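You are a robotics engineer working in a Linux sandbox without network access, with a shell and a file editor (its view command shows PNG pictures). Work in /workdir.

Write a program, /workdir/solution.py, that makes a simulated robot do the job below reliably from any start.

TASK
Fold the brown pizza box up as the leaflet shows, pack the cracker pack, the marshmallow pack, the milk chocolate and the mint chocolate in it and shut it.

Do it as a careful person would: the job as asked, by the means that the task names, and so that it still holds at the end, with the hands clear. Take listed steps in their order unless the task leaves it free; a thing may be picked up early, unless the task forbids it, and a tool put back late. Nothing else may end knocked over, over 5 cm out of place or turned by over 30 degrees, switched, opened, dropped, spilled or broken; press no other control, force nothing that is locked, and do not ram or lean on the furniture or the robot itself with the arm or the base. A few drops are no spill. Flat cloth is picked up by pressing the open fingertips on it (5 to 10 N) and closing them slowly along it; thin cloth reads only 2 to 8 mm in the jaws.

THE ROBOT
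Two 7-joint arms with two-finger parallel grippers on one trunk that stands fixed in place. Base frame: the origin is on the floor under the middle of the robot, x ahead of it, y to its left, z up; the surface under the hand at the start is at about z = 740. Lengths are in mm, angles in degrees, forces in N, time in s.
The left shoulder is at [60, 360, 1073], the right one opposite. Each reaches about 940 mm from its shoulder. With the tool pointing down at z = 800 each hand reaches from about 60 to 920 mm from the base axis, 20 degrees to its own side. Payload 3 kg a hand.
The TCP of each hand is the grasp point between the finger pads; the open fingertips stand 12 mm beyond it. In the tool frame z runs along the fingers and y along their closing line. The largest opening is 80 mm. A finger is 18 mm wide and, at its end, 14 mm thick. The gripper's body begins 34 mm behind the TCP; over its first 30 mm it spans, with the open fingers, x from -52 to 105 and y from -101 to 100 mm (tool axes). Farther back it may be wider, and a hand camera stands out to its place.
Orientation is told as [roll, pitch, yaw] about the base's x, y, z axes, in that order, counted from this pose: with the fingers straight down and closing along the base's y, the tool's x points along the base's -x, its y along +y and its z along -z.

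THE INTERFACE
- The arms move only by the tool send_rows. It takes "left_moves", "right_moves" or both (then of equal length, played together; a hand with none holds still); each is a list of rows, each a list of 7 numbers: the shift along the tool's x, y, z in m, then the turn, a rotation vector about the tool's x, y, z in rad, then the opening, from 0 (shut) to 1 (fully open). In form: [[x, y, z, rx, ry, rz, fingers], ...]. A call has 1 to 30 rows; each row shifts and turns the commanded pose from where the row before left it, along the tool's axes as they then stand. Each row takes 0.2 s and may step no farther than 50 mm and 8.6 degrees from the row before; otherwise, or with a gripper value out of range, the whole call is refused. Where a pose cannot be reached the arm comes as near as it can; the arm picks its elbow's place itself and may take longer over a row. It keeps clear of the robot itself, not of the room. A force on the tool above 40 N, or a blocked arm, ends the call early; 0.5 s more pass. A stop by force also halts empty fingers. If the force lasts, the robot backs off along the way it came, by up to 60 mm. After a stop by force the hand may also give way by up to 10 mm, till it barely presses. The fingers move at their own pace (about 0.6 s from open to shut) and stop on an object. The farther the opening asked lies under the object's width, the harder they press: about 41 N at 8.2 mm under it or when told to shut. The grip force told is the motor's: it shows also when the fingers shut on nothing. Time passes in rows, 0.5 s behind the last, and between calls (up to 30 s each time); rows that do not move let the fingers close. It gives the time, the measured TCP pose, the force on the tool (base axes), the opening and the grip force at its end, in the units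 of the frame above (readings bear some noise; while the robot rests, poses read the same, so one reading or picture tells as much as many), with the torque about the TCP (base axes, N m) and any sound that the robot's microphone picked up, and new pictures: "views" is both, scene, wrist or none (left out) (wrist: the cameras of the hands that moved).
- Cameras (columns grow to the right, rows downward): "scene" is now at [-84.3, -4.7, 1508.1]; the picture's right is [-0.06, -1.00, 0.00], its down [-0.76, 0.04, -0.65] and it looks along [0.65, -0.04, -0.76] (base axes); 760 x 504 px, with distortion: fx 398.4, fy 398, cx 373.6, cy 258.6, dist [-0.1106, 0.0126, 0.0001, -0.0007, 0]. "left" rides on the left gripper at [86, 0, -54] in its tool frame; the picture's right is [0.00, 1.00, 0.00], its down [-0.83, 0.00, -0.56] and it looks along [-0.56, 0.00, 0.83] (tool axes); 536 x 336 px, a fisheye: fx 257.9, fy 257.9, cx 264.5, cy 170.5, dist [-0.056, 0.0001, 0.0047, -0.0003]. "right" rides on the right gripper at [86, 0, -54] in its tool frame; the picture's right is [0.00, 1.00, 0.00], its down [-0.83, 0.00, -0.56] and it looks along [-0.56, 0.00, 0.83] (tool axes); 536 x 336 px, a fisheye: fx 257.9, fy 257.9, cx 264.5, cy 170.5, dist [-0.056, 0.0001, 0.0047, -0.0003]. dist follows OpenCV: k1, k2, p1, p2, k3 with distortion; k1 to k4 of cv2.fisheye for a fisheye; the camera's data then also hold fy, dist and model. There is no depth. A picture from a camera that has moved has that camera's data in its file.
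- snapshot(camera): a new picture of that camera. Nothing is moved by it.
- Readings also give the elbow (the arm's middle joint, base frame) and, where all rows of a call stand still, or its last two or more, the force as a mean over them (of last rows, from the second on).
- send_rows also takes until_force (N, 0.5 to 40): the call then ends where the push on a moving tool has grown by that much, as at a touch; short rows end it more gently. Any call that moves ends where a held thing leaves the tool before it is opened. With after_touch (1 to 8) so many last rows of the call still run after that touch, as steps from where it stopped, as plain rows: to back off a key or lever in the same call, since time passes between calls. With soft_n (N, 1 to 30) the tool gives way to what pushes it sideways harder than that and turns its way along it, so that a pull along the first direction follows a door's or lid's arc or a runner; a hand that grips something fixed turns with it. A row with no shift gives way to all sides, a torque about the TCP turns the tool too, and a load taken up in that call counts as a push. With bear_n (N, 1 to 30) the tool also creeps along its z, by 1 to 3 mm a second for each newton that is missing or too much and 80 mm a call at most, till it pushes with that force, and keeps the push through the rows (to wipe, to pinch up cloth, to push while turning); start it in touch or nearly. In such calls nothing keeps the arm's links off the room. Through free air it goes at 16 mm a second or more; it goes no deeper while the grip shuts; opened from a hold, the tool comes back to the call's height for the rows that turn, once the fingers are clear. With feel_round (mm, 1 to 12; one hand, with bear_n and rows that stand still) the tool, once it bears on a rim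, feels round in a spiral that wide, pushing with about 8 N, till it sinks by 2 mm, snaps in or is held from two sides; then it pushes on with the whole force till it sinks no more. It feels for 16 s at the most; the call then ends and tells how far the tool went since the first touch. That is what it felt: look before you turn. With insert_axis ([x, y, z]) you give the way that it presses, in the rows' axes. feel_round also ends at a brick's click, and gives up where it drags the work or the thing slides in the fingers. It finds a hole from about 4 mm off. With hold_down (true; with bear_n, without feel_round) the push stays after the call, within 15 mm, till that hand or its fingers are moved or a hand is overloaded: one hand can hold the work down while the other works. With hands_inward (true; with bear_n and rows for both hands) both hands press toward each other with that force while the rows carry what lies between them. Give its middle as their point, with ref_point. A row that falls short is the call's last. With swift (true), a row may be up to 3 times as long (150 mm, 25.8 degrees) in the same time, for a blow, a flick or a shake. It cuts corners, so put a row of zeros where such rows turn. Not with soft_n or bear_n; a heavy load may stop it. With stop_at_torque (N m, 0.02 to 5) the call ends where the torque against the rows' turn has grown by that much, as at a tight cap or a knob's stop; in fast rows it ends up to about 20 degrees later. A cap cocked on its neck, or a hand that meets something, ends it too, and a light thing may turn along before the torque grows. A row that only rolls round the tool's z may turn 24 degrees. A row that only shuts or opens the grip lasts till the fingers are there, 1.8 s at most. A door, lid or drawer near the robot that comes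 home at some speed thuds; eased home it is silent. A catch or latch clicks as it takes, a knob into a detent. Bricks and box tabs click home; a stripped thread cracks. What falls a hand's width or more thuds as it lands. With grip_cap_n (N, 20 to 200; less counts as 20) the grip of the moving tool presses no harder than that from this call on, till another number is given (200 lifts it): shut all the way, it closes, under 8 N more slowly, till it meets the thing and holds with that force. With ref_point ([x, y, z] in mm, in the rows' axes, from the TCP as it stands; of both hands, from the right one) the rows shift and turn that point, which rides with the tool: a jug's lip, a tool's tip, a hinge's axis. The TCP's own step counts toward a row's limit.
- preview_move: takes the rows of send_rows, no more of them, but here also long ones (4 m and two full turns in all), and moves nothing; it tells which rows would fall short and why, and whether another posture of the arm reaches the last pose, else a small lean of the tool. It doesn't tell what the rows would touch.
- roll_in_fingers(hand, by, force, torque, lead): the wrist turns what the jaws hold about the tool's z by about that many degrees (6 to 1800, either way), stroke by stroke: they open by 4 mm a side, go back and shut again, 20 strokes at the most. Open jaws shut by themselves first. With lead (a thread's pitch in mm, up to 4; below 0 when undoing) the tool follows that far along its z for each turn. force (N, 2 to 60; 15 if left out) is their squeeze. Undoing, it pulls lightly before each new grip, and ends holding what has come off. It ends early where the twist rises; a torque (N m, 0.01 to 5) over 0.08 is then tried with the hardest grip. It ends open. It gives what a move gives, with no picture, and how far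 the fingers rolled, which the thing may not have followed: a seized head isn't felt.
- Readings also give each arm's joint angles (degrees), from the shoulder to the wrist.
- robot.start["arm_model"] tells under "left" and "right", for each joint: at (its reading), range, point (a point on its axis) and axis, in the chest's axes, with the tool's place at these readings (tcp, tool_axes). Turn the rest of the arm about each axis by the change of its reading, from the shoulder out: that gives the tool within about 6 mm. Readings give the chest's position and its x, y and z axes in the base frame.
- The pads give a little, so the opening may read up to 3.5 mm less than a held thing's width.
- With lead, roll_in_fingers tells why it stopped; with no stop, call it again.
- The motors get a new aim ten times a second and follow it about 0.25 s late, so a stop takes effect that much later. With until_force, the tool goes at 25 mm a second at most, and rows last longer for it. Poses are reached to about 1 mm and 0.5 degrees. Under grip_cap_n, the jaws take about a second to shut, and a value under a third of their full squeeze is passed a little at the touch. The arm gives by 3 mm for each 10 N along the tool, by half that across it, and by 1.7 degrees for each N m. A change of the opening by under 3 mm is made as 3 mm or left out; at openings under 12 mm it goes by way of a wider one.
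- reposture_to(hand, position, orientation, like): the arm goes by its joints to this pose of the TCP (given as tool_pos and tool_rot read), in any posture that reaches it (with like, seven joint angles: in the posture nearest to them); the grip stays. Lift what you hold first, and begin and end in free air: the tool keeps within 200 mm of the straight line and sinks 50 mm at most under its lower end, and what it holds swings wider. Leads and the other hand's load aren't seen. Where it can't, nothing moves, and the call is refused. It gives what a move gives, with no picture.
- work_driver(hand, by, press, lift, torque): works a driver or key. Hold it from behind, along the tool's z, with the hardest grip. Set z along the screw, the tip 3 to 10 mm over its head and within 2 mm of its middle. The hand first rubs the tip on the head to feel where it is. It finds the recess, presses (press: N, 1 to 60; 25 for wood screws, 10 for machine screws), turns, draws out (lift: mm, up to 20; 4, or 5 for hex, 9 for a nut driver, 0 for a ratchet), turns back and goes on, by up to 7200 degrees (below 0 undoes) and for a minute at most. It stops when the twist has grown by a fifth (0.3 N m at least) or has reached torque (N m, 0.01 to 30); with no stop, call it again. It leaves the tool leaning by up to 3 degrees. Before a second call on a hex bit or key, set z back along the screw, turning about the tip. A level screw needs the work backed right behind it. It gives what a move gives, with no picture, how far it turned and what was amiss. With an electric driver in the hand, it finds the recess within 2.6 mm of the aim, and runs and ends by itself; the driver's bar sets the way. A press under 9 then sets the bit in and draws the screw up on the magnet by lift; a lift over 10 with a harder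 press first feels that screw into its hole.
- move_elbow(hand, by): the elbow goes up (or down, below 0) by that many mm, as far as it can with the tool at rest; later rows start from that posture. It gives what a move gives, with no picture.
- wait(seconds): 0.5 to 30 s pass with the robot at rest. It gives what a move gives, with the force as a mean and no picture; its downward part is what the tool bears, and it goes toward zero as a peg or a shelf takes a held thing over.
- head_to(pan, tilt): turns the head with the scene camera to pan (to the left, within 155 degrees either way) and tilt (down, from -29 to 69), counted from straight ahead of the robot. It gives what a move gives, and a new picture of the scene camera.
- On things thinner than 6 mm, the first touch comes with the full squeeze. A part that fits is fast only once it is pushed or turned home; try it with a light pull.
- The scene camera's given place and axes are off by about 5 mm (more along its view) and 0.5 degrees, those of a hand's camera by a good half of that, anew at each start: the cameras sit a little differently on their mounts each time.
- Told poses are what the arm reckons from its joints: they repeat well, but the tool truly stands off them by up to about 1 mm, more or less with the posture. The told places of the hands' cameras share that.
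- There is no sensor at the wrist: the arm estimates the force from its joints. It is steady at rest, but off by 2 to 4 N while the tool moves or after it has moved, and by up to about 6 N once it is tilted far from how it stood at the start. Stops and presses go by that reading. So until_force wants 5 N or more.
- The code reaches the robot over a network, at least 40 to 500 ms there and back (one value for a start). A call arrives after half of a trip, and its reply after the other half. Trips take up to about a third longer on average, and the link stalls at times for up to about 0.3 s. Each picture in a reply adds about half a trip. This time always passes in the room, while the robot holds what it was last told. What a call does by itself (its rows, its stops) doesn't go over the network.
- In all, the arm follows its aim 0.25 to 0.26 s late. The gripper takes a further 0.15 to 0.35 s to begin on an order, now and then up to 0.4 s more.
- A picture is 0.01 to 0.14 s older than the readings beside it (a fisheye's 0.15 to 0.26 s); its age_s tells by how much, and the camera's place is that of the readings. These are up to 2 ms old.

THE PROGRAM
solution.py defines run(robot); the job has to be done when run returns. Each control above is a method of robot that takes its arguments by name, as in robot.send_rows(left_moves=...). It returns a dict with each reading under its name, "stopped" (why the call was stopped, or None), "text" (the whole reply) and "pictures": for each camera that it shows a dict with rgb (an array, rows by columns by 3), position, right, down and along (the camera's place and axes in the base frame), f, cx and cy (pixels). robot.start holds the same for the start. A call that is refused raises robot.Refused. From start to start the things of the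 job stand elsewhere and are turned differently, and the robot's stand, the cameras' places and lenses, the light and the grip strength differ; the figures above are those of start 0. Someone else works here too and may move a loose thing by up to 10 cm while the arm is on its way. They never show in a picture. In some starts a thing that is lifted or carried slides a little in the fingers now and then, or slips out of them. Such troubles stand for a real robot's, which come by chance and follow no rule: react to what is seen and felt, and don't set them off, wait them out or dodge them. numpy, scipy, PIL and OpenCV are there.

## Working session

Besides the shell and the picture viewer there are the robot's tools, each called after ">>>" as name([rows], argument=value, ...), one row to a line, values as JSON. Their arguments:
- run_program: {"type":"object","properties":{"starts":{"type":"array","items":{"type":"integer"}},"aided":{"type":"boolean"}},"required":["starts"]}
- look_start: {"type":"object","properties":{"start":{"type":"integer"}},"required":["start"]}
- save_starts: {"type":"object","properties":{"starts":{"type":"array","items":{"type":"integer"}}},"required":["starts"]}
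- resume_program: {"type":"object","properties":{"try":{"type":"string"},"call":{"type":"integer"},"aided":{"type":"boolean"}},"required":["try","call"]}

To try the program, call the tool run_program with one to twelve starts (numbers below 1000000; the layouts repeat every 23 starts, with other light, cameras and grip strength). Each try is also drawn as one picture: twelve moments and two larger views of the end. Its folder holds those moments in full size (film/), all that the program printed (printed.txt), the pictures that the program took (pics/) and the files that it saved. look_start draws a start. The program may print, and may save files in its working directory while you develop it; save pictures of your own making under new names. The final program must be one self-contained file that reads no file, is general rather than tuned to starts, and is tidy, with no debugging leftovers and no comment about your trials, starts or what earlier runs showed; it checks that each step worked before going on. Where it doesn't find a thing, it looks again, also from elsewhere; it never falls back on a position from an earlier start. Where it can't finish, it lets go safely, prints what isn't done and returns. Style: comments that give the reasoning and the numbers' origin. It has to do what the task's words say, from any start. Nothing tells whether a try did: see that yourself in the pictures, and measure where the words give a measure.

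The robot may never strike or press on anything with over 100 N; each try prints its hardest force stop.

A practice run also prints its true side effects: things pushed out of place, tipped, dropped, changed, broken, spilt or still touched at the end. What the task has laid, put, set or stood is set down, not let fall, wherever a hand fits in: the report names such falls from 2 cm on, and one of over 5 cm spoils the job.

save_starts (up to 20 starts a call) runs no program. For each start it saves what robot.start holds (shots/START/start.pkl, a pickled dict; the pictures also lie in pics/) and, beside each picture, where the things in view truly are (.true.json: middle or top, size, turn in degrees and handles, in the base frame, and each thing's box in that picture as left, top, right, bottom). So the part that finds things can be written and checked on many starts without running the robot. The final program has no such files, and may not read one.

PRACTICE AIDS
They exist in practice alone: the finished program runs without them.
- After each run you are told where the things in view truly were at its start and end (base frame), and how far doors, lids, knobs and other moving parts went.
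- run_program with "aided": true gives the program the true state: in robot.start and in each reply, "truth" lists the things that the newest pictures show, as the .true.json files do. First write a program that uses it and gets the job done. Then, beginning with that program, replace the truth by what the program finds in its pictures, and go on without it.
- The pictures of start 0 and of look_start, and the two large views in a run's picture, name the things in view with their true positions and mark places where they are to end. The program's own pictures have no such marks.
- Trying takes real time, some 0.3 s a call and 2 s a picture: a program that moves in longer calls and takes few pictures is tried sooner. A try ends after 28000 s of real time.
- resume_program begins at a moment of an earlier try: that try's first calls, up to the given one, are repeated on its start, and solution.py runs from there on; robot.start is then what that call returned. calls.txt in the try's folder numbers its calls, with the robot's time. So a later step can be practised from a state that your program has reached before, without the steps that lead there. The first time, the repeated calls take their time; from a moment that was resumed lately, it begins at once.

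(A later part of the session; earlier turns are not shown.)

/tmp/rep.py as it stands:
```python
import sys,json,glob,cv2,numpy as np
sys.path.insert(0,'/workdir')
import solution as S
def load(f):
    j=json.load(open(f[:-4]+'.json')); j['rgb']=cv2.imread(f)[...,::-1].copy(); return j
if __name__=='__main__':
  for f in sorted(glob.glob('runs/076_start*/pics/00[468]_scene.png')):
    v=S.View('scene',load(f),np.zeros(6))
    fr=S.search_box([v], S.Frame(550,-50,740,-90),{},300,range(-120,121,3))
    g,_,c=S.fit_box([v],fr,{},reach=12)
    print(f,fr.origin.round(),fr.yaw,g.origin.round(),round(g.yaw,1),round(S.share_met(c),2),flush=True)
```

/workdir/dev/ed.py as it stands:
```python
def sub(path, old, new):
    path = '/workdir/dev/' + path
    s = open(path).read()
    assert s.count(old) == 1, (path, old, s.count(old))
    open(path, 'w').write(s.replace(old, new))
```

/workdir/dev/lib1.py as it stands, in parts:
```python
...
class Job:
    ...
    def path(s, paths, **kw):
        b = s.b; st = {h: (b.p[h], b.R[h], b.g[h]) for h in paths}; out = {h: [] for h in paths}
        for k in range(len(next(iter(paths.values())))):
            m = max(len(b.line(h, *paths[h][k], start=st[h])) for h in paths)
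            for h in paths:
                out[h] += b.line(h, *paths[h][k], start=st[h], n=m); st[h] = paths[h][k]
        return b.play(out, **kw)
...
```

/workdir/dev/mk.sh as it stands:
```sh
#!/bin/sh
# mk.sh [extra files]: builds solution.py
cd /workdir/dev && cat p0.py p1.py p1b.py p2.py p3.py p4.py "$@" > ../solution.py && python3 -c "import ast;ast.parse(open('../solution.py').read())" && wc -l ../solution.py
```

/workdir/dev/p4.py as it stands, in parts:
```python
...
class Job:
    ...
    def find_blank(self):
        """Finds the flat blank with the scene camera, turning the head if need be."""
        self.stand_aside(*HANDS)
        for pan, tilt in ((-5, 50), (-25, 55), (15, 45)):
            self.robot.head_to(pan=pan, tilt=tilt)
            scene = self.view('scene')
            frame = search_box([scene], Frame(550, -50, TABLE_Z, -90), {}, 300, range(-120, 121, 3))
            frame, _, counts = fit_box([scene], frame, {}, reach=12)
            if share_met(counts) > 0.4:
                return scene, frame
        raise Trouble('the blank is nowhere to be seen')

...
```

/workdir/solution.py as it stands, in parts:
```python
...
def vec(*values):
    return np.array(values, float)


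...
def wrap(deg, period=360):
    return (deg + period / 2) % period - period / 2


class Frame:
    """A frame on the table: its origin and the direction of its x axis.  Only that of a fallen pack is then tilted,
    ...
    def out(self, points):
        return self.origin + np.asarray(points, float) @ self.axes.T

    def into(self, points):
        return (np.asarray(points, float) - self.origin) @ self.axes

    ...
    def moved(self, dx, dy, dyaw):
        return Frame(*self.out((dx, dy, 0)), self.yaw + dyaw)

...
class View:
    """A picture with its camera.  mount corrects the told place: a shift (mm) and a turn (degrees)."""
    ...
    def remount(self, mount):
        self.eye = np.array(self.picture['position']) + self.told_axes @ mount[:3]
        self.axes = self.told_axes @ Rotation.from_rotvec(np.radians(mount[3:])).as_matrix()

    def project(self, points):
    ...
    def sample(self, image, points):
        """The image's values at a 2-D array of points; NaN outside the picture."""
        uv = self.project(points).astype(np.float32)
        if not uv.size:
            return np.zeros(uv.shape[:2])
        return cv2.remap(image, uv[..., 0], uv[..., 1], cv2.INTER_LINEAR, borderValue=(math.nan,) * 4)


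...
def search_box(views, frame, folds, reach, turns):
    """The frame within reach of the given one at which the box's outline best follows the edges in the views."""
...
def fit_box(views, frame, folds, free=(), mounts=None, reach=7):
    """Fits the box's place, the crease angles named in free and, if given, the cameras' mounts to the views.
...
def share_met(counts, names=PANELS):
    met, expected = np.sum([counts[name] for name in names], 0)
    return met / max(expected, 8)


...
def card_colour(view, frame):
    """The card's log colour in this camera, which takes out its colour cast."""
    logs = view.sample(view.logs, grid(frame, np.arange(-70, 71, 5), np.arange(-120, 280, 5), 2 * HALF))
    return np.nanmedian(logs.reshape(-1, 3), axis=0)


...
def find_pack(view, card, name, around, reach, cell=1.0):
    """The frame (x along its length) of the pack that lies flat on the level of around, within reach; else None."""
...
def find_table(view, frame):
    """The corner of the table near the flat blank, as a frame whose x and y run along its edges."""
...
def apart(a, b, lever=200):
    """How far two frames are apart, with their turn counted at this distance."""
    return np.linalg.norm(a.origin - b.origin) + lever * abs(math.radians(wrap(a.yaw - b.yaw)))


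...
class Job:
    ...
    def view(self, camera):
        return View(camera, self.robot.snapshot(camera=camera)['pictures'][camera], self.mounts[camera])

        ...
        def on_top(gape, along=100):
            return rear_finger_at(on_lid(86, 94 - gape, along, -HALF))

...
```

```bash
cd /workdir; cat > /tmp/rep2.py <<'E'
import sys,json,glob,cv2,re,pickle,numpy as np
sys.path.insert(0,'/workdir'); sys.path.insert(0,'/tmp')
import solution as S
from rep import load
from multiprocessing import Pool
cv2.setNumThreads(1)
truth={}
for s in range(23):
    t=json.load(open(glob.glob(f'shots/{s}/pics/*scene.true.json')[0]))
    t=t if isinstance(t,list) else t['things']
    b=[x for x in t if x['name']=='brown pizza box'][0]; truth[s]=(*b['centre'][:2],b['yaw'])
def one(a):
    s,f=a
    v=S.View('scene',load(f),np.zeros(6))
    fr=S.search_box([v], S.Frame(550,-50,740,-90),{},300,range(-120,121,3))
    g,_,c=S.fit_box([v],fr,{},reach=12)
    m={'scene':np.zeros(6)}
    h,_,d=S.fit_box([v],g,{},mounts=m)
    v.remount(np.zeros(6))
    wrong=[]
    for w in (g.moved(60,0,0),g.moved(0,50,0),g.moved(0,-50,0),g.moved(0,150,180),g.moved(0,0,20)):
        v.remount(np.zeros(6)); w,_,e0=S.fit_box([v],w,{},reach=12); _,_,e=S.fit_box([v],w,{},mounts={'scene':np.zeros(6)}); wrong.append((S.share_met(e0),S.share_met(e)))
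    T=truth[s%23]
    return s,round(S.apart(g,S.Frame(T[0],T[1],740,T[2]))),round(S.share_met(c),2),round(S.share_met(d),2),*np.max(wrong,0).round(2)
files={}
for f in sorted(glob.glob('runs/0[4-7]*_start*/pics/004_scene.png')): files[int(re.search(r'start(\d+)',f)[1])]=f
print(len(files))
with Pool(2) as p: R=np.array(p.map(one,sorted(files.items())))
np.set_printoptions(linewidth=200,suppress=True)
for i,n in enumerate(['off','share','share w/ mount','wrong','wrong w/ mount']):
    o=np.argsort(R[:,i+1]); print(n,'low',R[o[:5],i+1],'median',np.median(R[:,i+1]),'high',R[o[-6:],i+1],R[o[-3:],0])
E
OMP_NUM_THREADS=1 OPENBLAS_NUM_THREADS=1 timeout 560 python3 /tmp/rep2.py
```

```text
92
off low [1. 2. 2. 3. 3.] median 9.0 high [19. 20. 20. 22. 24. 27.] [222. 226. 108.]
share low [0.37 0.42 0.44 0.45 0.46] median 0.73 high [0.88 0.88 0.89 0.91 0.92 0.94] [112.  17. 207.]
share w/ mount low [0.51 0.52 0.55 0.57 0.58] median 0.82 high [0.91 0.92 0.93 0.93 0.94 0.97] [112. 207. 109.]
wrong low [0.19 0.22 0.22 0.23 0.24] median 0.355 high [0.44 0.44 0.45 0.45 0.46 0.46] [ 10.  17. 209.]
wrong w/ mount low [0.22 0.23 0.25 0.27 0.29] median 0.42 high [0.48 0.48 0.49 0.49 0.5  0.52] [  3. 109. 209.]
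```

```bash
cd /workdir; cat dev/p1b.py
```

```text
def card_colour(view, frame):
    """The card's log colour in this camera, which takes out its colour cast."""
    logs = view.sample(view.logs, grid(frame, np.arange(-70, 71, 5), np.arange(-120, 280, 5), 2 * HALF))
    return np.nanmedian(logs.reshape(-1, 3), axis=0)


# Length, width and height, measured on the pictures.
PACKS = {'cracker pack': (105, 55, 22), 'marshmallow pack': (75, 52, 24),
         'milk chocolate': (70, 30, 16), 'mint chocolate': (70, 30, 16)}


def pack_mask(name, logs):
    """Where log colours, taken against the card's, are the pack's.  Each bound lies halfway between the
    pack's colour and the nearest of wood, card, paper and glare."""
    r, g, b = np.moveaxis(logs, 2, 0)
    red, yellow = r - g, g - b
    if name == 'cracker pack':
        return (red < -0.28) & (yellow < -0.42)
    if name == 'marshmallow pack':
        return (red - yellow > 0.3) & (red > -0.04) & (yellow < -0.12) & (r > np.nanmedian(r) - 0.7)
    if name == 'mint chocolate':
        return (red < -0.25) & (yellow - red > 0.2)
    # Wood in deep shade has the orange pack's hue, but is dark.
    return (yellow + 0.55 * (r - np.nanmedian(r)) > 0.42) & (red > 0.08) & (yellow > 0.1)


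def pack_patches(view, card, name, around, reach, cell=1.0):
    """The rims of the largest patches in the pack's colour, at the height of its top if it lies on the level of around."""
    length, width, height = PACKS[name]
    span = np.arange(-reach, reach + cell, cell)
    points = grid(around, span, span, height)
    logs = view.sample(view.logs, points) - card
    if not np.isfinite(logs).any():
        return []
    mask = cv2.morphologyEx(pack_mask(name, logs).astype(np.uint8), cv2.MORPH_OPEN, np.ones((2, 2), np.uint8))
    size = int(9 / cell) | 1                    # bridges the lettering
    mask = cv2.morphologyEx(mask, cv2.MORPH_CLOSE, cv2.getStructuringElement(cv2.MORPH_ELLIPSE, (size, size)))
    patches = sorted(cv2.findContours(mask, cv2.RETR_EXTERNAL, cv2.CHAIN_APPROX_NONE)[0], key=cv2.contourArea)[-6:]
    return [points[patch[:, 0, 1], patch[:, 0, 0]] - around.axes @ vec(cell / 2, cell / 2, 0)
            for patch in patches if cv2.contourArea(patch) * cell ** 2 > 0.04 * length * width]


def find_pack(view, card, name, around, reach, cell=1.0):
    """The frame (x along its length) of the pack that lies flat on the level of around, within reach; else None."""
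    length, width, height = PACKS[name]
    patches, best = pack_patches(view, card, name, around, reach, cell), (1, None)
    # Glare may cut a pack's patch in two.
    for rim in patches + [np.concatenate(pair) for pair in itertools.combinations(patches, 2)]:
        if ConvexHull(rim[:, :2]).volume < 0.6 * length * width:
            continue
        _, _, angle = cv2.minAreaRect(rim[:, :2].astype(np.float32))
        for yaw in (angle, angle + 90):
            frame = Frame(*rim.mean(0)[:2], around.origin[2], yaw)
            local, eye = frame.into(rim)[:, :2], frame.into(view.eye)
            low, high, size = local.min(0), local.max(0), vec(length, width)
            # The sides that face the camera may show in the mask; the far edges are the top's own.
            near = np.where(eye[:2] < low, low, np.where(eye[:2] > high, high, eye[:2])) - eye[:2]
            sides = abs(near) * height / eye[2]
            extra = high - low + cell - size
            misfit = np.max(np.maximum(-extra, extra - sides) / (4 + 2 * cell + 0.05 * size))
            middle = (low + high) / 2 + np.sign(near) * extra.clip(0, sides) / 2
            if misfit < best[0]:
                best = misfit, frame.moved(*middle, 0)
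    return best[1]


def fit_pack(views, card, name, around):
    """The frame of a pack that may lie any way up, from views all round it; None if they do not show it.  Each plane
    through a camera that grazes the pack's patch has to touch the pack, unless something hides that part of it."""
    half, bearings, normals, offsets = vec(*PACKS[name]) / 2, np.arange(0, 360, 15), [], []
    ways = np.stack([cos(bearings), sin(bearings), 0 * bearings], -1)
    for view in views:
        for rim in pack_patches(view, card, name, around, 170)[-1:]:
            normals.append(unit(np.cross(rim[(rim @ ways.T).argmax(0)] - view.eye, np.cross(Z, ways))))
            offsets.append(normals[-1] @ (view.eye - around.origin))
    if len(normals) < 3:
        return None
    normals, offsets = np.concatenate(normals), np.concatenate(offsets)

    def overshoot(p):
        over = normals @ p[:3] + abs(normals @ Rotation.from_rotvec(p[3:]).as_matrix()) @ half - offsets
        return np.where(over > 0, 3 * np.arctan(over / 3), over)

    middle = np.linalg.lstsq(normals, offsets - half.mean(), rcond=None)[0]
    fit = min((least_squares(overshoot, [*middle, *start], loss='soft_l1', f_scale=2, max_nfev=25)
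               for start in Rotation.random(40, random_state=0).as_rotvec()), key=lambda fit: fit.cost)
    if np.mean(abs(fit.fun) < 2) < 0.5:
        return None
    along, _, up = Rotation.from_rotvec(fit.x[3:]).as_matrix().T
    up = up * np.sign(up[2])                    # a pack is the same either side up
    tilt, about = math.degrees(math.acos(up[2])), unit(np.cross(Z, up) + 1e-9 * X)
    x, y, _ = turn(about, -tilt) @ along
    # The patches lack the pack's shaded foot, which puts the fit 1 to 5 mm low.
    return Frame(*around.origin + fit.x[:3] + 3 * Z - half[2] * up, math.degrees(math.atan2(y, x)), tilt, about)


def find_table(view, frame):
    """The corner of the table near the flat blank, as a frame whose x and y run along its edges."""
    cell, half, piece = 2, 220, 10
    span = np.arange(-half, half + 1) * cell
    points = grid(frame, span, span)
    blank = np.zeros(points.shape[:2], np.uint8)
    for panel in PANELS.values():
        cv2.fillConvexPoly(blank, np.round(np.array(panel[4]) / cell + half).astype(np.int32), 1)
    # The top differs from floor and wall now in lightness, now only in hue.
    logs = view.sample(view.logs, points) - card_colour(view, frame)
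    image = logs @ np.array([(0.5, 3), (0.5, -3), (0, 0)], np.float32)
    # Left out: the blank, the packs with their shadows, and the robot's own stand, which reaches to x = 160.
    packs = np.any([pack_mask(name, logs) for name in PACKS], 0).astype(np.uint8)
    packs = cv2.dilate(cv2.erode(packs, np.ones((4, 4), np.uint8)), np.ones((25, 25), np.uint8))
    image[(cv2.dilate(blank, np.ones((7, 7), np.uint8)) + packs > 0) | (points[..., 0] < 190)] = math.nan

    def steps(angle):
        """The contrast at each step along rays, 20 mm wide, that run in this direction."""
        warp = cv2.getRotationMatrix2D((half, half), angle, 1)
        turned = cv2.warpAffine(image, warp, blank.shape, borderValue=(math.nan,) * 4)[:-1]
        change = np.pad(turned[:, 4:] - turned[:, :-4], ((0, 0), (2, 2), (0, 0)))
        return np.linalg.norm(change.reshape(-1, piece, 2 * half + 1, 2).mean(1), axis=-1).clip(0, 0.4)

    def corner(angle):
        """The top is smooth, so its edge is the first line, 80 to 340 mm out, that two thirds of the rays on
        it cross.  The wood's grain stays below the bound."""
        rays, offsets = (steps(angle), steps(angle + 90)[::-1]), [40, 40]
        for k in (0, 1, 0, 1):
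            on_top = rays[k][:(half + offsets[1 - k]) // piece, half + 40:half + 170]
            count = np.isfinite(on_top).sum(0)
            profile = np.where(count >= 8, np.sort(on_top, 0)[count // 3, np.arange(len(count))], 0)
            first = np.argmax(profile > 0.1)
            if profile[first] <= 0.1:
                return None
            offsets[k] = 40 + first + profile[first:first + 4].argmax()
        return frame.moved(0, 0, angle).moved(offsets[0] * cell, offsets[1] * cell, 180)

    # All long lines in sight, of the top, its frame and the floor's boards, run along the table's edges.
    angle = max(np.arange(0, 90, 1.0), key=lambda a: sum(np.sum(np.nansum(steps(a + b), 0) ** 3) for b in (0, 90)))
    corners = [c for c in map(corner, angle + np.arange(0, 360, 90)) if c]
    return min(corners, key=lambda c: c.origin[0], default=None)
```

```bash
cd /workdir/dev; python3 - <<'E'
from ed import sub
sub('p4.py','''            if share_met(counts) > 0.4:
                return scene, frame
''','''            # Till the camera is calibrated, the blank may meet just a third of the marks.  The hands' cameras check it.
            if share_met(counts) > 0.25:
                return scene, frame
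''')
E
./mk.sh
```

```text
1928 ../solution.py
```

>>> save_starts(starts=[400,401,402,403,404,405,406,407,408,409,410,411,412,413,414,415,416,417,418,419])

```text
shots/400: start.pkl, pics/000_scene.true.json, pics/000_right.true.json, pics/000_left.true.json
shots/401: start.pkl, pics/000_scene.true.json, pics/000_right.true.json, pics/000_left.true.json
shots/402: start.pkl, pics/000_scene.true.json, pics/000_right.true.json, pics/000_left.true.json
shots/403: start.pkl, pics/000_scene.true.json, pics/000_right.true.json, pics/000_left.true.json
shots/404: start.pkl, pics/000_scene.true.json, pics/000_right.true.json, pics/000_left.true.json
shots/405: start.pkl, pics/000_scene.true.json, pics/000_right.true.json, pics/000_left.true.json
shots/406: start.pkl, pics/000_scene.true.json, pics/000_right.true.json, pics/000_left.true.json
shots/407: start.pkl, pics/000_scene.true.json, pics/000_right.true.json, pics/000_left.true.json
shots/408: start.pkl, pics/000_scene.true.json, pics/000_right.true.json, pics/000_left.true.json
shots/409: start.pkl, pics/000_scene.true.json, pics/000_right.true.json, pics/000_left.true.json
shots/410: start.pkl, pics/000_scene.true.json, pics/000_right.true.json, pics/000_left.true.json
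shots/411: start.pkl, pics/000_scene.true.json, pics/000_right.true.json, pics/000_left.true.json
shots/412: start.pkl, pics/000_scene.true.json, pics/000_right.true.json, pics/000_left.true.json
shots/413: start.pkl, pics/000_scene.true.json, pics/000_right.true.json, pics/000_left.true.json
shots/414: start.pkl, pics/000_scene.true.json, pics/000_right.true.json, pics/000_left.true.json
shots/415: start.pkl, pics/000_scene.true.json, pics/000_right.true.json, pics/000_left.true.json
shots/416: start.pkl, pics/000_scene.true.json, pics/000_right.true.json, pics/000_left.true.json
shots/417: start.pkl, pics/000_scene.true.json, pics/000_right.true.json, pics/000_left.true.json
shots/418: start.pkl, pics/000_scene.true.json, pics/000_right.true.json, pics/000_left.true.json
shots/419: start.pkl, pics/000_scene.true.json, pics/000_right.true.json, pics/000_left.true.json
```

>>> save_starts(starts=[420,421,422,423,424,425,426,427,428,429,430,431,432,433,434,435,436,437,438,439])

```text
shots/420: start.pkl, pics/000_scene.true.json, pics/000_right.true.json, pics/000_left.true.json
shots/421: start.pkl, pics/000_scene.true.json, pics/000_right.true.json, pics/000_left.true.json
shots/422: start.pkl, pics/000_scene.true.json, pics/000_right.true.json, pics/000_left.true.json
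shots/423: start.pkl, pics/000_scene.true.json, pics/000_right.true.json, pics/000_left.true.json
shots/424: start.pkl, pics/000_scene.true.json, pics/000_right.true.json, pics/000_left.true.json
shots/425: start.pkl, pics/000_scene.true.json, pics/000_right.true.json, pics/000_left.true.json
shots/426: start.pkl, pics/000_scene.true.json, pics/000_right.true.json, pics/000_left.true.json
shots/427: start.pkl, pics/000_scene.true.json, pics/000_right.true.json, pics/000_left.true.json
shots/428: start.pkl, pics/000_scene.true.json, pics/000_right.true.json, pics/000_left.true.json
shots/429: start.pkl, pics/000_scene.true.json, pics/000_right.true.json, pics/000_left.true.json
shots/430: start.pkl, pics/000_scene.true.json, pics/000_right.true.json, pics/000_left.true.json
shots/431: start.pkl, pics/000_scene.true.json, pics/000_right.true.json, pics/000_left.true.json
shots/432: start.pkl, pics/000_scene.true.json, pics/000_right.true.json, pics/000_left.true.json
shots/433: start.pkl, pics/000_scene.true.json, pics/000_right.true.json, pics/000_left.true.json
shots/434: start.pkl, pics/000_scene.true.json, pics/000_right.true.json, pics/000_left.true.json
shots/435: start.pkl, pics/000_scene.true.json, pics/000_right.true.json, pics/000_left.true.json
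shots/436: start.pkl, pics/000_scene.true.json, pics/000_right.true.json, pics/000_left.true.json
shots/437: start.pkl, pics/000_scene.true.json, pics/000_right.true.json, pics/000_left.true.json
shots/438: start.pkl, pics/000_scene.true.json, pics/000_right.true.json, pics/000_left.true.json
shots/439: start.pkl, pics/000_scene.true.json, pics/000_right.true.json, pics/000_left.true.json
```

>>> save_starts(starts=[440,441,442,443,444,445,446,447,448,449,450,451,452,453,454,455,456,457,458,459])

```text
shots/440: start.pkl, pics/000_scene.true.json, pics/000_right.true.json, pics/000_left.true.json
shots/441: start.pkl, pics/000_scene.true.json, pics/000_right.true.json, pics/000_left.true.json
shots/442: start.pkl, pics/000_scene.true.json, pics/000_right.true.json, pics/000_left.true.json
shots/443: start.pkl, pics/000_scene.true.json, pics/000_right.true.json, pics/000_left.true.json
shots/444: start.pkl, pics/000_scene.true.json, pics/000_right.true.json, pics/000_left.true.json
shots/445: start.pkl, pics/000_scene.true.json, pics/000_right.true.json, pics/000_left.true.json
shots/446: start.pkl, pics/000_scene.true.json, pics/000_right.true.json, pics/000_left.true.json
shots/447: start.pkl, pics/000_scene.true.json, pics/000_right.true.json, pics/000_left.true.json
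shots/448: start.pkl, pics/000_scene.true.json, pics/000_right.true.json, pics/000_left.true.json
shots/449: start.pkl, pics/000_scene.true.json, pics/000_right.true.json, pics/000_left.true.json
shots/450: start.pkl, pics/000_scene.true.json, pics/000_right.true.json, pics/000_left.true.json
shots/451: start.pkl, pics/000_scene.true.json, pics/000_right.true.json, pics/000_left.true.json
shots/452: start.pkl, pics/000_scene.true.json, pics/000_right.true.json, pics/000_left.true.json
shots/453: start.pkl, pics/000_scene.true.json, pics/000_right.true.json, pics/000_left.true.json
shots/454: start.pkl, pics/000_scene.true.json, pics/000_right.true.json, pics/000_left.true.json
shots/455: start.pkl, pics/000_scene.true.json, pics/000_right.true.json, pics/000_left.true.json
shots/456: start.pkl, pics/000_scene.true.json, pics/000_right.true.json, pics/000_left.true.json
shots/457: start.pkl, pics/000_scene.true.json, pics/000_right.true.json, pics/000_left.true.json
shots/458: start.pkl, pics/000_scene.true.json, pics/000_right.true.json, pics/000_left.true.json
shots/459: start.pkl, pics/000_scene.true.json, pics/000_right.true.json, pics/000_left.true.json
```

>>> save_starts(starts=[460,461,462,463,464,465,466,467,468,469,470,471,472,473,474,475,476,477,478,479])

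```text
shots/460: start.pkl, pics/000_scene.true.json, pics/000_right.true.json, pics/000_left.true.json
shots/461: start.pkl, pics/000_scene.true.json, pics/000_right.true.json, pics/000_left.true.json
shots/462: start.pkl, pics/000_scene.true.json, pics/000_right.true.json, pics/000_left.true.json
shots/463: start.pkl, pics/000_scene.true.json, pics/000_right.true.json, pics/000_left.true.json
shots/464: start.pkl, pics/000_scene.true.json, pics/000_right.true.json, pics/000_left.true.json
shots/465: start.pkl, pics/000_scene.true.json, pics/000_right.true.json, pics/000_left.true.json
shots/466: start.pkl, pics/000_scene.true.json, pics/000_right.true.json, pics/000_left.true.json
shots/467: start.pkl, pics/000_scene.true.json, pics/000_right.true.json, pics/000_left.true.json
shots/468: start.pkl, pics/000_scene.true.json, pics/000_right.true.json, pics/000_left.true.json
shots/469: start.pkl, pics/000_scene.true.json, pics/000_right.true.json, pics/000_left.true.json
shots/470: start.pkl, pics/000_scene.true.json, pics/000_right.true.json, pics/000_left.true.json
shots/471: start.pkl, pics/000_scene.true.json, pics/000_right.true.json, pics/000_left.true.json
shots/472: start.pkl, pics/000_scene.true.json, pics/000_right.true.json, pics/000_left.true.json
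shots/473: start.pkl, pics/000_scene.true.json, pics/000_right.true.json, pics/000_left.true.json
shots/474: start.pkl, pics/000_scene.true.json, pics/000_right.true.json, pics/000_left.true.json
shots/475: start.pkl, pics/000_scene.true.json, pics/000_right.true.json, pics/000_left.true.json
shots/476: start.pkl, pics/000_scene.true.json, pics/000_right.true.json, pics/000_left.true.json
shots/477: start.pkl, pics/000_scene.true.json, pics/000_right.true.json, pics/000_left.true.json
shots/478: start.pkl, pics/000_scene.true.json, pics/000_right.true.json, pics/000_left.true.json
shots/479: start.pkl, pics/000_scene.true.json, pics/000_right.true.json, pics/000_left.true.json
```

>>> save_starts(starts=[480,481,482,483,484,485,486,487,488,489,490,491,492,493,494,495,496,497,498,499])

```text
shots/480: start.pkl, pics/000_scene.true.json, pics/000_right.true.json, pics/000_left.true.json
shots/481: start.pkl, pics/000_scene.true.json, pics/000_right.true.json, pics/000_left.true.json
shots/482: start.pkl, pics/000_scene.true.json, pics/000_right.true.json, pics/000_left.true.json
shots/483: start.pkl, pics/000_scene.true.json, pics/000_right.true.json, pics/000_left.true.json
shots/484: start.pkl, pics/000_scene.true.json, pics/000_right.true.json, pics/000_left.true.json
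shots/485: start.pkl, pics/000_scene.true.json, pics/000_right.true.json, pics/000_left.true.json
shots/486: start.pkl, pics/000_scene.true.json, pics/000_right.true.json, pics/000_left.true.json
shots/487: start.pkl, pics/000_scene.true.json, pics/000_right.true.json, pics/000_left.true.json
shots/488: start.pkl, pics/000_scene.true.json, pics/000_right.true.json, pics/000_left.true.json
shots/489: start.pkl, pics/000_scene.true.json, pics/000_right.true.json, pics/000_left.true.json
shots/490: start.pkl, pics/000_scene.true.json, pics/000_right.true.json, pics/000_left.true.json
shots/491: start.pkl, pics/000_scene.true.json, pics/000_right.true.json, pics/000_left.true.json
shots/492: start.pkl, pics/000_scene.true.json, pics/000_right.true.json, pics/000_left.true.json
shots/493: start.pkl, pics/000_scene.true.json, pics/000_right.true.json, pics/000_left.true.json
shots/494: start.pkl, pics/000_scene.true.json, pics/000_right.true.json, pics/000_left.true.json
shots/495: start.pkl, pics/000_scene.true.json, pics/000_right.true.json, pics/000_left.true.json
shots/496: start.pkl, pics/000_scene.true.json, pics/000_right.true.json, pics/000_left.true.json
shots/497: start.pkl, pics/000_scene.true.json, pics/000_right.true.json, pics/000_left.true.json
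shots/498: start.pkl, pics/000_scene.true.json, pics/000_right.true.json, pics/000_left.true.json
shots/499: start.pkl, pics/000_scene.true.json, pics/000_right.true.json, pics/000_left.true.json
```

```bash
cd /workdir; cat > /tmp/rep3.py <<'E'
import sys,json,glob,cv2,re,pickle,numpy as np
sys.path.insert(0,'/workdir'); sys.path.insert(0,'/tmp')
import solution as S
from rep import load
from multiprocessing import Pool
cv2.setNumThreads(1)
def things(s):
    t=json.load(open(f'shots/{s}/pics/000_scene.true.json'))
    return {x['name']:x for x in (t if isinstance(t,list) else t['things'])}
def one(s):
    T=things(s); b=T['brown pizza box']; true=S.Frame(*b['centre'][:2],740,b['yaw'])
    v=S.View('scene',load(f'shots/{s}/pics/000_scene.png'),np.zeros(6))
    fr=S.search_box([v], S.Frame(550,-50,740,-90),{},300,range(-120,121,3))
    g,_,c=S.fit_box([v],fr,{},reach=12)
    m={'scene':np.zeros(6)}; m['scene'][:3]=(true.origin-g.origin)@v.told_axes; v.remount(m['scene'])
    h,_,d=S.fit_box([v],true,{},mounts=m)
    card=S.card_colour(v,h); tb=S.find_table(v,h)
    rel=tb and (*h.into(tb.origin)[:2],S.wrap(tb.yaw-h.yaw))
    errs=[]
    for n in S.PACKS:
        f=S.find_pack(v,card,n,S.Frame(680,50,740,0),420,2)
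        errs.append(-1 if not f or n not in T else round(np.linalg.norm(h.into(f.origin)[:2]-true.into(S.vec(*T[n]['centre']))[:2])))
    return s,round(S.apart(g,true)),round(S.share_met(c),2),rel,errs
with Pool(2) as p: R=p.map(one,[*range(400,500),*range(43)])
print('off',sorted((r[1],r[0]) for r in R)[-6:]); print('share',sorted((float(r[2]),r[0]) for r in R)[:6])
for r in R:
    same=np.array([q[3] for q in R if q[0]%23==r[0]%23 and q[3]]); med=np.median(same,0)
    if not r[3] or abs(np.array(r[3])-med)[:2].max()>6 or abs(r[3][2]-med[2])>1.6: print('table',r[0],r[3] and (np.array(r[3])-med).round(1))
    if min(r[4])<0 or max(r[4])>15: print('packs',r[0],r[4])
E
OMP_NUM_THREADS=1 OPENBLAS_NUM_THREADS=1 timeout 570 python3 /tmp/rep3.py
```

```text
off [(18, 440), (19, 2), (20, 3), (20, 463), (23, 493), (26, 482)]
share [(0.27, 486), (0.35, 418), (0.37, 441), (0.4, 27), (0.42, 28), (0.42, 442)]
packs 402 [-1, 6, 7, 3]
table 403 [-135.7   -9.5    0. ]
table 405 [1.4 7.1 1. ]
packs 418 [3, -1, 7, 1]
table 429 [-9.5  0.  -1. ]
table 438 [4.7 6.7 1. ]
table 448 [-63.8  83.5   0. ]
packs 448 [-1, 8, 6, 2]
table 452 [-7.7 -0.8 -1. ]
table 15 [-7.7 -0.8 -1. ]
table 16 [-2.7 -7.4 -1. ]
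```

```bash
cd /workdir; cat > /tmp/rep4.py <<'E'
import sys,json,glob,cv2,numpy as np
sys.path.insert(0,'/workdir'); sys.path.insert(0,'/tmp')
import solution as S
from rep import load
def things(s):
    t=json.load(open(f'shots/{s}/pics/000_scene.true.json'))
    return {x['name']:x for x in (t if isinstance(t,list) else t['things'])}
def prep(s):
    T=things(s); b=T['brown pizza box']; true=S.Frame(*b['centre'][:2],740,b['yaw'])
    v=S.View('scene',load(f'shots/{s}/pics/000_scene.png'),np.zeros(6))
    fr=S.search_box([v], true,{},45,range(-3,4,3))
    g,_,c=S.fit_box([v],fr,{},reach=12)
    m={'scene':np.zeros(6)}; m['scene'][:3]=(true.origin-g.origin)@v.told_axes; v.remount(m['scene'])
    h,_,d=S.fit_box([v],true,{},mounts=m)
    return v,h,T
if __name__=='__main__':
    ims=[]
    for s in map(int,sys.argv[1:]):
        v,h,T=prep(s); tb=S.find_table(v,h)
        im=np.ascontiguousarray(v.picture['rgb'][...,::-1])
        for p in v.project(tb.out([(d,0,0) for d in range(0,400,20)]+[(0,d,0) for d in range(0,400,20)])): cv2.circle(im,tuple(p.astype(int)),1,(0,0,255),-1)
        im=im[60:380,150:650].copy(); cv2.putText(im,str(s),(5,20),0,0.7,(0,255,255),2); ims.append(im)
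    while len(ims)%3: ims.append(ims[0]*0)
    cv2.imwrite('/tmp/s.png',np.vstack([np.hstack(ims[i:i+3]) for i in range(0,len(ims),3)]))
E
python3 /tmp/rep4.py 403 448 486 402 418 429
```

```text
(no output)
```

View /tmp/s.png

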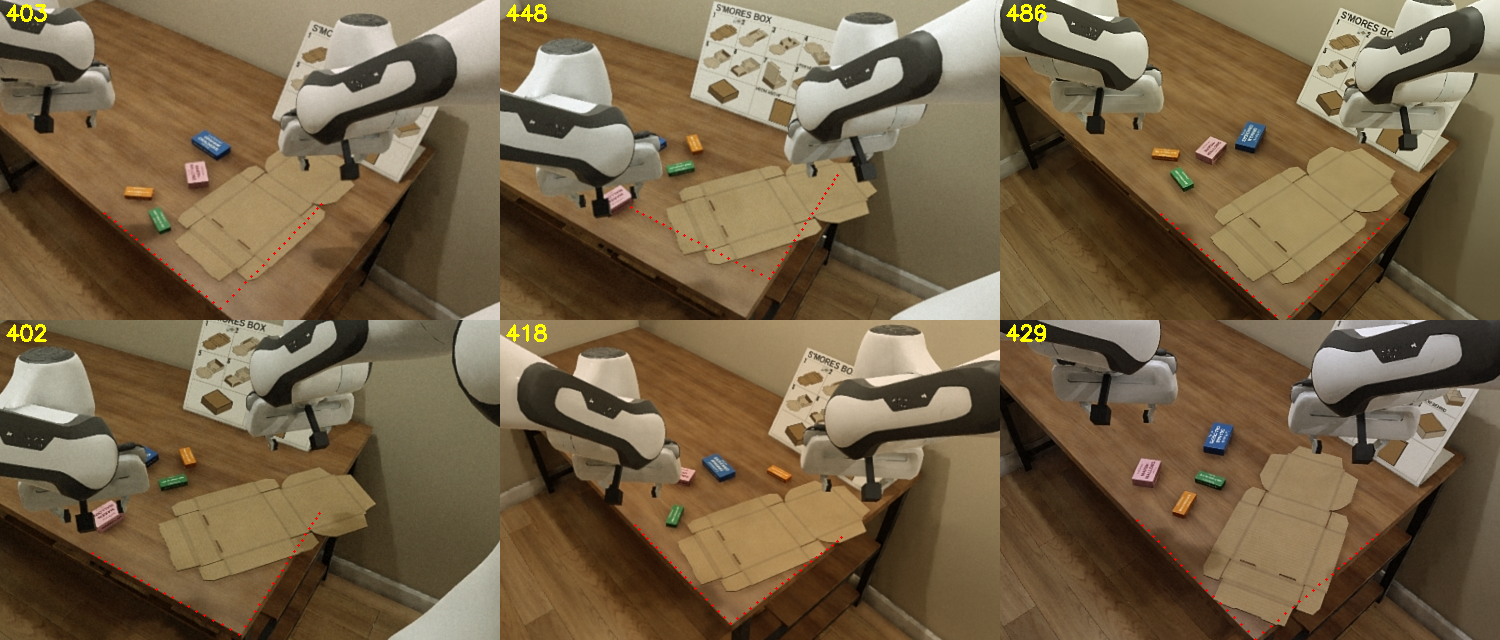

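```bash
cd /workdir; cat > /tmp/prep_all.py <<'E'
import sys,glob,re,pickle,cv2,numpy as np
sys.path.insert(0,'/workdir'); sys.path.insert(0,'/tmp')
import solution as S
from rep import load
from rep4 import things
from multiprocessing import Pool
cv2.setNumThreads(1)
def one(a):
    s,f=a
    b=things(s%23)['brown pizza box']; true=S.Frame(*b['centre'][:2],740,b['yaw'])
    v=S.View('scene',load(f),np.zeros(6))
    fr=S.search_box([v], true,{},45,range(-3,4,3))
    g,_,c=S.fit_box([v],fr,{},reach=12)
    m={'scene':np.zeros(6)}; m['scene'][:3]=(true.origin-g.origin)@v.told_axes; v.remount(m['scene'])
    h,_,d=S.fit_box([v],true,{},mounts=m)
    return s,f,m['scene'],(*h.origin,h.yaw)
files={}
for f in sorted(glob.glob('runs/0[4-7]*_start*/pics/004_scene.png')): files[int(re.search(r'start(\d+)',f)[1])]=f
A=sorted(files.items())+[(s,f'shots/{s}/pics/000_scene.png') for s in [*range(43),*range(400,500)]]
with Pool(2) as p: pickle.dump(p.map(one,A),open('/tmp/scenes.pkl','wb'))
E
cat > /tmp/tab.py <<'E'
import sys,pickle,cv2,numpy as np
sys.path.insert(0,'/workdir'); sys.path.insert(0,'/tmp')
import solution as S
from rep import load
from multiprocessing import Pool
cv2.setNumThreads(1)
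def one(a):
    s,f,m,h=a; h=S.Frame(*h); v=S.View('scene',load(f),m); tb=S.find_table(v,h)
    return s,f[:4],tb and (*h.into(tb.origin)[:2],S.wrap(tb.yaw-h.yaw))
with Pool(2) as p: R=p.map(one,pickle.load(open('/tmp/scenes.pkl','rb')))
E=[]
for r in R:
    med=np.median([q[2] for q in R if q[0]%23==r[0]%23 and q[2]],0)
    if r[2]: E.append(abs(np.array(r[2])-med))
    if not r[2] or E[-1][:2].max()>8 or E[-1][2]>1.6: print('table',r[0],r[1],r[2] and (np.array(r[2])-med).round(1))
print(len(R),np.percentile(E,[50,95],axis=0).round(1))
E
export OMP_NUM_THREADS=1 OPENBLAS_NUM_THREADS=1; python3 /tmp/prep_all.py; python3 /tmp/tab.py
cd dev; cp p1b.py p1b_076.py; python3 - <<'E'
from ed import sub
sub('p1b.py','''    image = logs @ np.array([(0.5, 3), (0.5, -3), (0, 0)], np.float32)
''','''    image = np.dstack([logs @ np.array([(0.5, 3), (0.5, -3), (0, 0)], np.float32), 0 * view.sample(view.card, points)])
''')
sub('p1b.py','''        """The contrast at each step along rays, 20 mm wide, that run in this direction."""''','''        """The contrast at each step along rays, 20 mm wide, that run in this direction.  Only steps that start on
        something brown count: on the hands and the leaflet the third layer is NaN."""''')
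sub('p1b.py','''np.pad(turned[:, 4:] - turned[:, :-4], ''','''np.pad(turned[:, 4:, :2] - turned[:, :-4, :2] + turned[:, :-4, 2:], ''')
E
./mk.sh; cd ..; python3 /tmp/tab.py
```

```text
table 38 shot [8.5 0.  1. ]
table 403 shot [-135.7   -9.5    0. ]
table 406 shot [8.5 0.  1. ]
table 448 shot [-63.8  83.5   0. ]
table 498 shot [8.5 0.  1. ]
235 [[0.  0.  0. ]
 [4.  6.7 1. ]]
1929 ../solution.py
table 222 runs [-8.5 -0.  -1. ]
table 403 shot [-135.7   -9.5    0. ]
table 429 shot [-8.5 -0.  -1. ]
table 448 shot [-22.3 114.7   0. ]
235 [[0.1 0.1 0. ]
 [4.2 5.7 1. ]]
```

```bash
cd /workdir; cat > /tmp/tab2.py <<'E'
import sys,pickle,cv2,numpy as np,inspect
sys.path.insert(0,'/workdir'); sys.path.insert(0,'/tmp')
import solution as S
from rep import load
src=inspect.getsource(S.find_table).replace("            offsets[k] = 40 + first + profile[first:first + 4].argmax()\n","            offsets[k] = 40 + first + profile[first:first + 4].argmax(); print(angle,k,offsets,count[first],on_top[:,first][np.isfinite(on_top[:,first])].round(2))\n").replace("    return min(corners","    global IM; IM=image\n    return min(corners")
exec(src,S.__dict__)
ims=[]
for s,f,m,h in pickle.load(open('/tmp/scenes.pkl','rb')):
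    if s in (403,448):
        print(s); h=S.Frame(*h); v=S.View('scene',load(f),m); tb=S.find_table(v,h)
        I=S.IM; ims+= [np.nan_to_num(np.dstack([I[...,0]*100+200+I[...,2],I[...,0]*100+200,I[...,1]*100+200]),nan=0).clip(0,255).astype(np.uint8)[::-1]]
cv2.imwrite('/tmp/s.png',np.hstack(ims))
E
python3 /tmp/tab2.py
```

```text
403
4.0 0 [np.int64(120), 40] 18 [0.4  0.2  0.32 0.29 0.33 0.27 0.27 0.25 0.23 0.24 0.18 0.22 0.25 0.16
 0.01 0.04 0.09 0.06]
274.0 0 [np.int64(117), 40] 26 [0.15 0.15 0.13 0.13 0.13 0.11 0.12 0.14 0.23 0.25 0.24 0.24 0.16 0.15
 0.09 0.12 0.13 0.1  0.14 0.18 0.15 0.11 0.11 0.12 0.13 0.12]
274.0 1 [np.int64(117), np.int64(53)] 9 [0.18 0.35 0.23 0.28 0.4  0.1  0.01 0.02 0.02]
274.0 0 [np.int64(117), np.int64(53)] 27 [0.15 0.15 0.13 0.13 0.13 0.11 0.12 0.14 0.23 0.25 0.24 0.24 0.16 0.15
 0.09 0.12 0.13 0.1  0.14 0.18 0.15 0.11 0.11 0.12 0.13 0.12 0.09]
274.0 1 [np.int64(117), np.int64(53)] 9 [0.18 0.35 0.23 0.28 0.4  0.1  0.01 0.02 0.02]
448
37.0 0 [np.int64(69), 40] 18 [0.05 0.01 0.   0.04 0.03 0.03 0.27 0.4  0.16 0.2  0.23 0.22 0.26 0.29
 0.3  0.33 0.32 0.3 ]
37.0 1 [np.int64(69), np.int64(162)] 14 [0.16 0.16 0.12 0.13 0.15 0.14 0.14 0.13 0.12 0.09 0.1  0.1  0.01 0.06]
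37.0 0 [np.int64(69), np.int64(162)] 18 [0.05 0.01 0.   0.04 0.03 0.03 0.27 0.4  0.16 0.2  0.23 0.22 0.26 0.29
 0.3  0.33 0.32 0.3 ]
37.0 1 [np.int64(69), np.int64(162)] 14 [0.16 0.16 0.12 0.13 0.15 0.14 0.14 0.13 0.12 0.09 0.1  0.1  0.01 0.06]
307.0 0 [np.int64(73), 40] 8 [0.4  0.4  0.4  0.4  0.1  0.09 0.12 0.1 ]
307.0 1 [np.int64(73), np.int64(95)] 8 [0.4  0.35 0.14 0.2  0.21 0.31 0.23 0.28]
307.0 0 [np.int64(73), np.int64(95)] 13 [0.4  0.4  0.4  0.4  0.11 0.1  0.14 0.13 0.03 0.01 0.01 0.04 0.12]
307.0 1 [np.int64(73), np.int64(95)] 8 [0.4  0.35 0.14 0.2  0.21 0.31 0.23 0.28]
```

View /tmp/s.png

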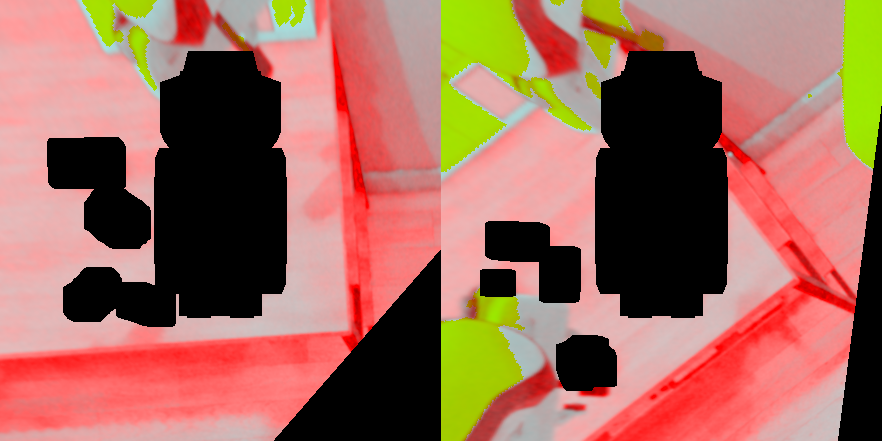

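```bash
cd /workdir; diff dev/p1b.py dev/p1b_076.py; grep -n "def find_table" -A110 dev/p1b_076.py; cat /tmp/tab.py
```

```text
109c109
<     image = np.dstack([logs @ np.array([(0.5, 3), (0.5, -3), (0, 0)], np.float32), 0 * view.sample(view.card, points)])
---
>     image = logs @ np.array([(0.5, 3), (0.5, -3), (0, 0)], np.float32)
116,117c116
<         """The contrast at each step along rays, 20 mm wide, that run in this direction.  Only steps that start on
<         something brown count: on the hands and the leaflet the third layer is NaN."""
---
>         """The contrast at each step along rays, 20 mm wide, that run in this direction."""
120c119
<         change = np.pad(turned[:, 4:, :2] - turned[:, :-4, :2] + turned[:, :-4, 2:], ((0, 0), (2, 2), (0, 0)))
---
>         change = np.pad(turned[:, 4:] - turned[:, :-4], ((0, 0), (2, 2), (0, 0)))
99:def find_table(view, frame):
100-    """The corner of the table near the flat blank, as a frame whose x and y run along its edges."""
101-    cell, half, piece = 2, 220, 10
102-    span = np.arange(-half, half + 1) * cell
103-    points = grid(frame, span, span)
104-    blank = np.zeros(points.shape[:2], np.uint8)
105-    for panel in PANELS.values():
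106-        cv2.fillConvexPoly(blank, np.round(np.array(panel[4]) / cell + half).astype(np.int32), 1)
107-    # The top differs from floor and wall now in lightness, now only in hue.
108-    logs = view.sample(view.logs, points) - card_colour(view, frame)
109-    image = logs @ np.array([(0.5, 3), (0.5, -3), (0, 0)], np.float32)
110-    # Left out: the blank, the packs with their shadows, and the robot's own stand, which reaches to x = 160.
111-    packs = np.any([pack_mask(name, logs) for name in PACKS], 0).astype(np.uint8)
112-    packs = cv2.dilate(cv2.erode(packs, np.ones((4, 4), np.uint8)), np.ones((25, 25), np.uint8))
113-    image[(cv2.dilate(blank, np.ones((7, 7), np.uint8)) + packs > 0) | (points[..., 0] < 190)] = math.nan
114-
115-    def steps(angle):
116-        """The contrast at each step along rays, 20 mm wide, that run in this direction."""
117-        warp = cv2.getRotationMatrix2D((half, half), angle, 1)
118-        turned = cv2.warpAffine(image, warp, blank.shape, borderValue=(math.nan,) * 4)[:-1]
119-        change = np.pad(turned[:, 4:] - turned[:, :-4], ((0, 0), (2, 2), (0, 0)))
120-        return np.linalg.norm(change.reshape(-1, piece, 2 * half + 1, 2).mean(1), axis=-1).clip(0, 0.4)
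121-
122-    def corner(angle):
123-        """The top is smooth, so its edge is the first line, 80 to 340 mm out, that two thirds of the rays on
124-        it cross.  The wood's grain stays below the bound."""
125-        rays, offsets = (steps(angle), steps(angle + 90)[::-1]), [40, 40]
126-        for k in (0, 1, 0, 1):
127-            on_top = rays[k][:(half + offsets[1 - k]) // piece, half + 40:half + 170]
128-            count = np.isfinite(on_top).sum(0)
129-            profile = np.where(count >= 8, np.sort(on_top, 0)[count // 3, np.arange(len(count))], 0)
130-            first = np.argmax(profile > 0.1)
131-            if profile[first] <= 0.1:
132-                return None
133-            offsets[k] = 40 + first + profile[first:first + 4].argmax()
134-        return frame.moved(0, 0, angle).moved(offsets[0] * cell, offsets[1] * cell, 180)
135-
136-    # All long lines in sight, of the top, its frame and the floor's boards, run along the table's edges.
137-    angle = max(np.arange(0, 90, 1.0), key=lambda a: sum(np.sum(np.nansum(steps(a + b), 0) ** 3) for b in (0, 90)))
138-    corners = [c for c in map(corner, angle + np.arange(0, 360, 90)) if c]
139-    return min(corners, key=lambda c: c.origin[0], default=None)
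import sys,pickle,cv2,numpy as np
sys.path.insert(0,'/workdir'); sys.path.insert(0,'/tmp')
import solution as S
from rep import load
from multiprocessing import Pool
cv2.setNumThreads(1)
def one(a):
    s,f,m,h=a; h=S.Frame(*h); v=S.View('scene',load(f),m); tb=S.find_table(v,h)
    return s,f[:4],tb and (*h.into(tb.origin)[:2],S.wrap(tb.yaw-h.yaw))
with Pool(2) as p: R=p.map(one,pickle.load(open('/tmp/scenes.pkl','rb')))
E=[]
for r in R:
    med=np.median([q[2] for q in R if q[0]%23==r[0]%23 and q[2]],0)
    if r[2]: E.append(abs(np.array(r[2])-med))
    if not r[2] or E[-1][:2].max()>8 or E[-1][2]>1.6: print('table',r[0],r[1],r[2] and (np.array(r[2])-med).round(1))
print(len(R),np.percentile(E,[50,95],axis=0).round(1))
```

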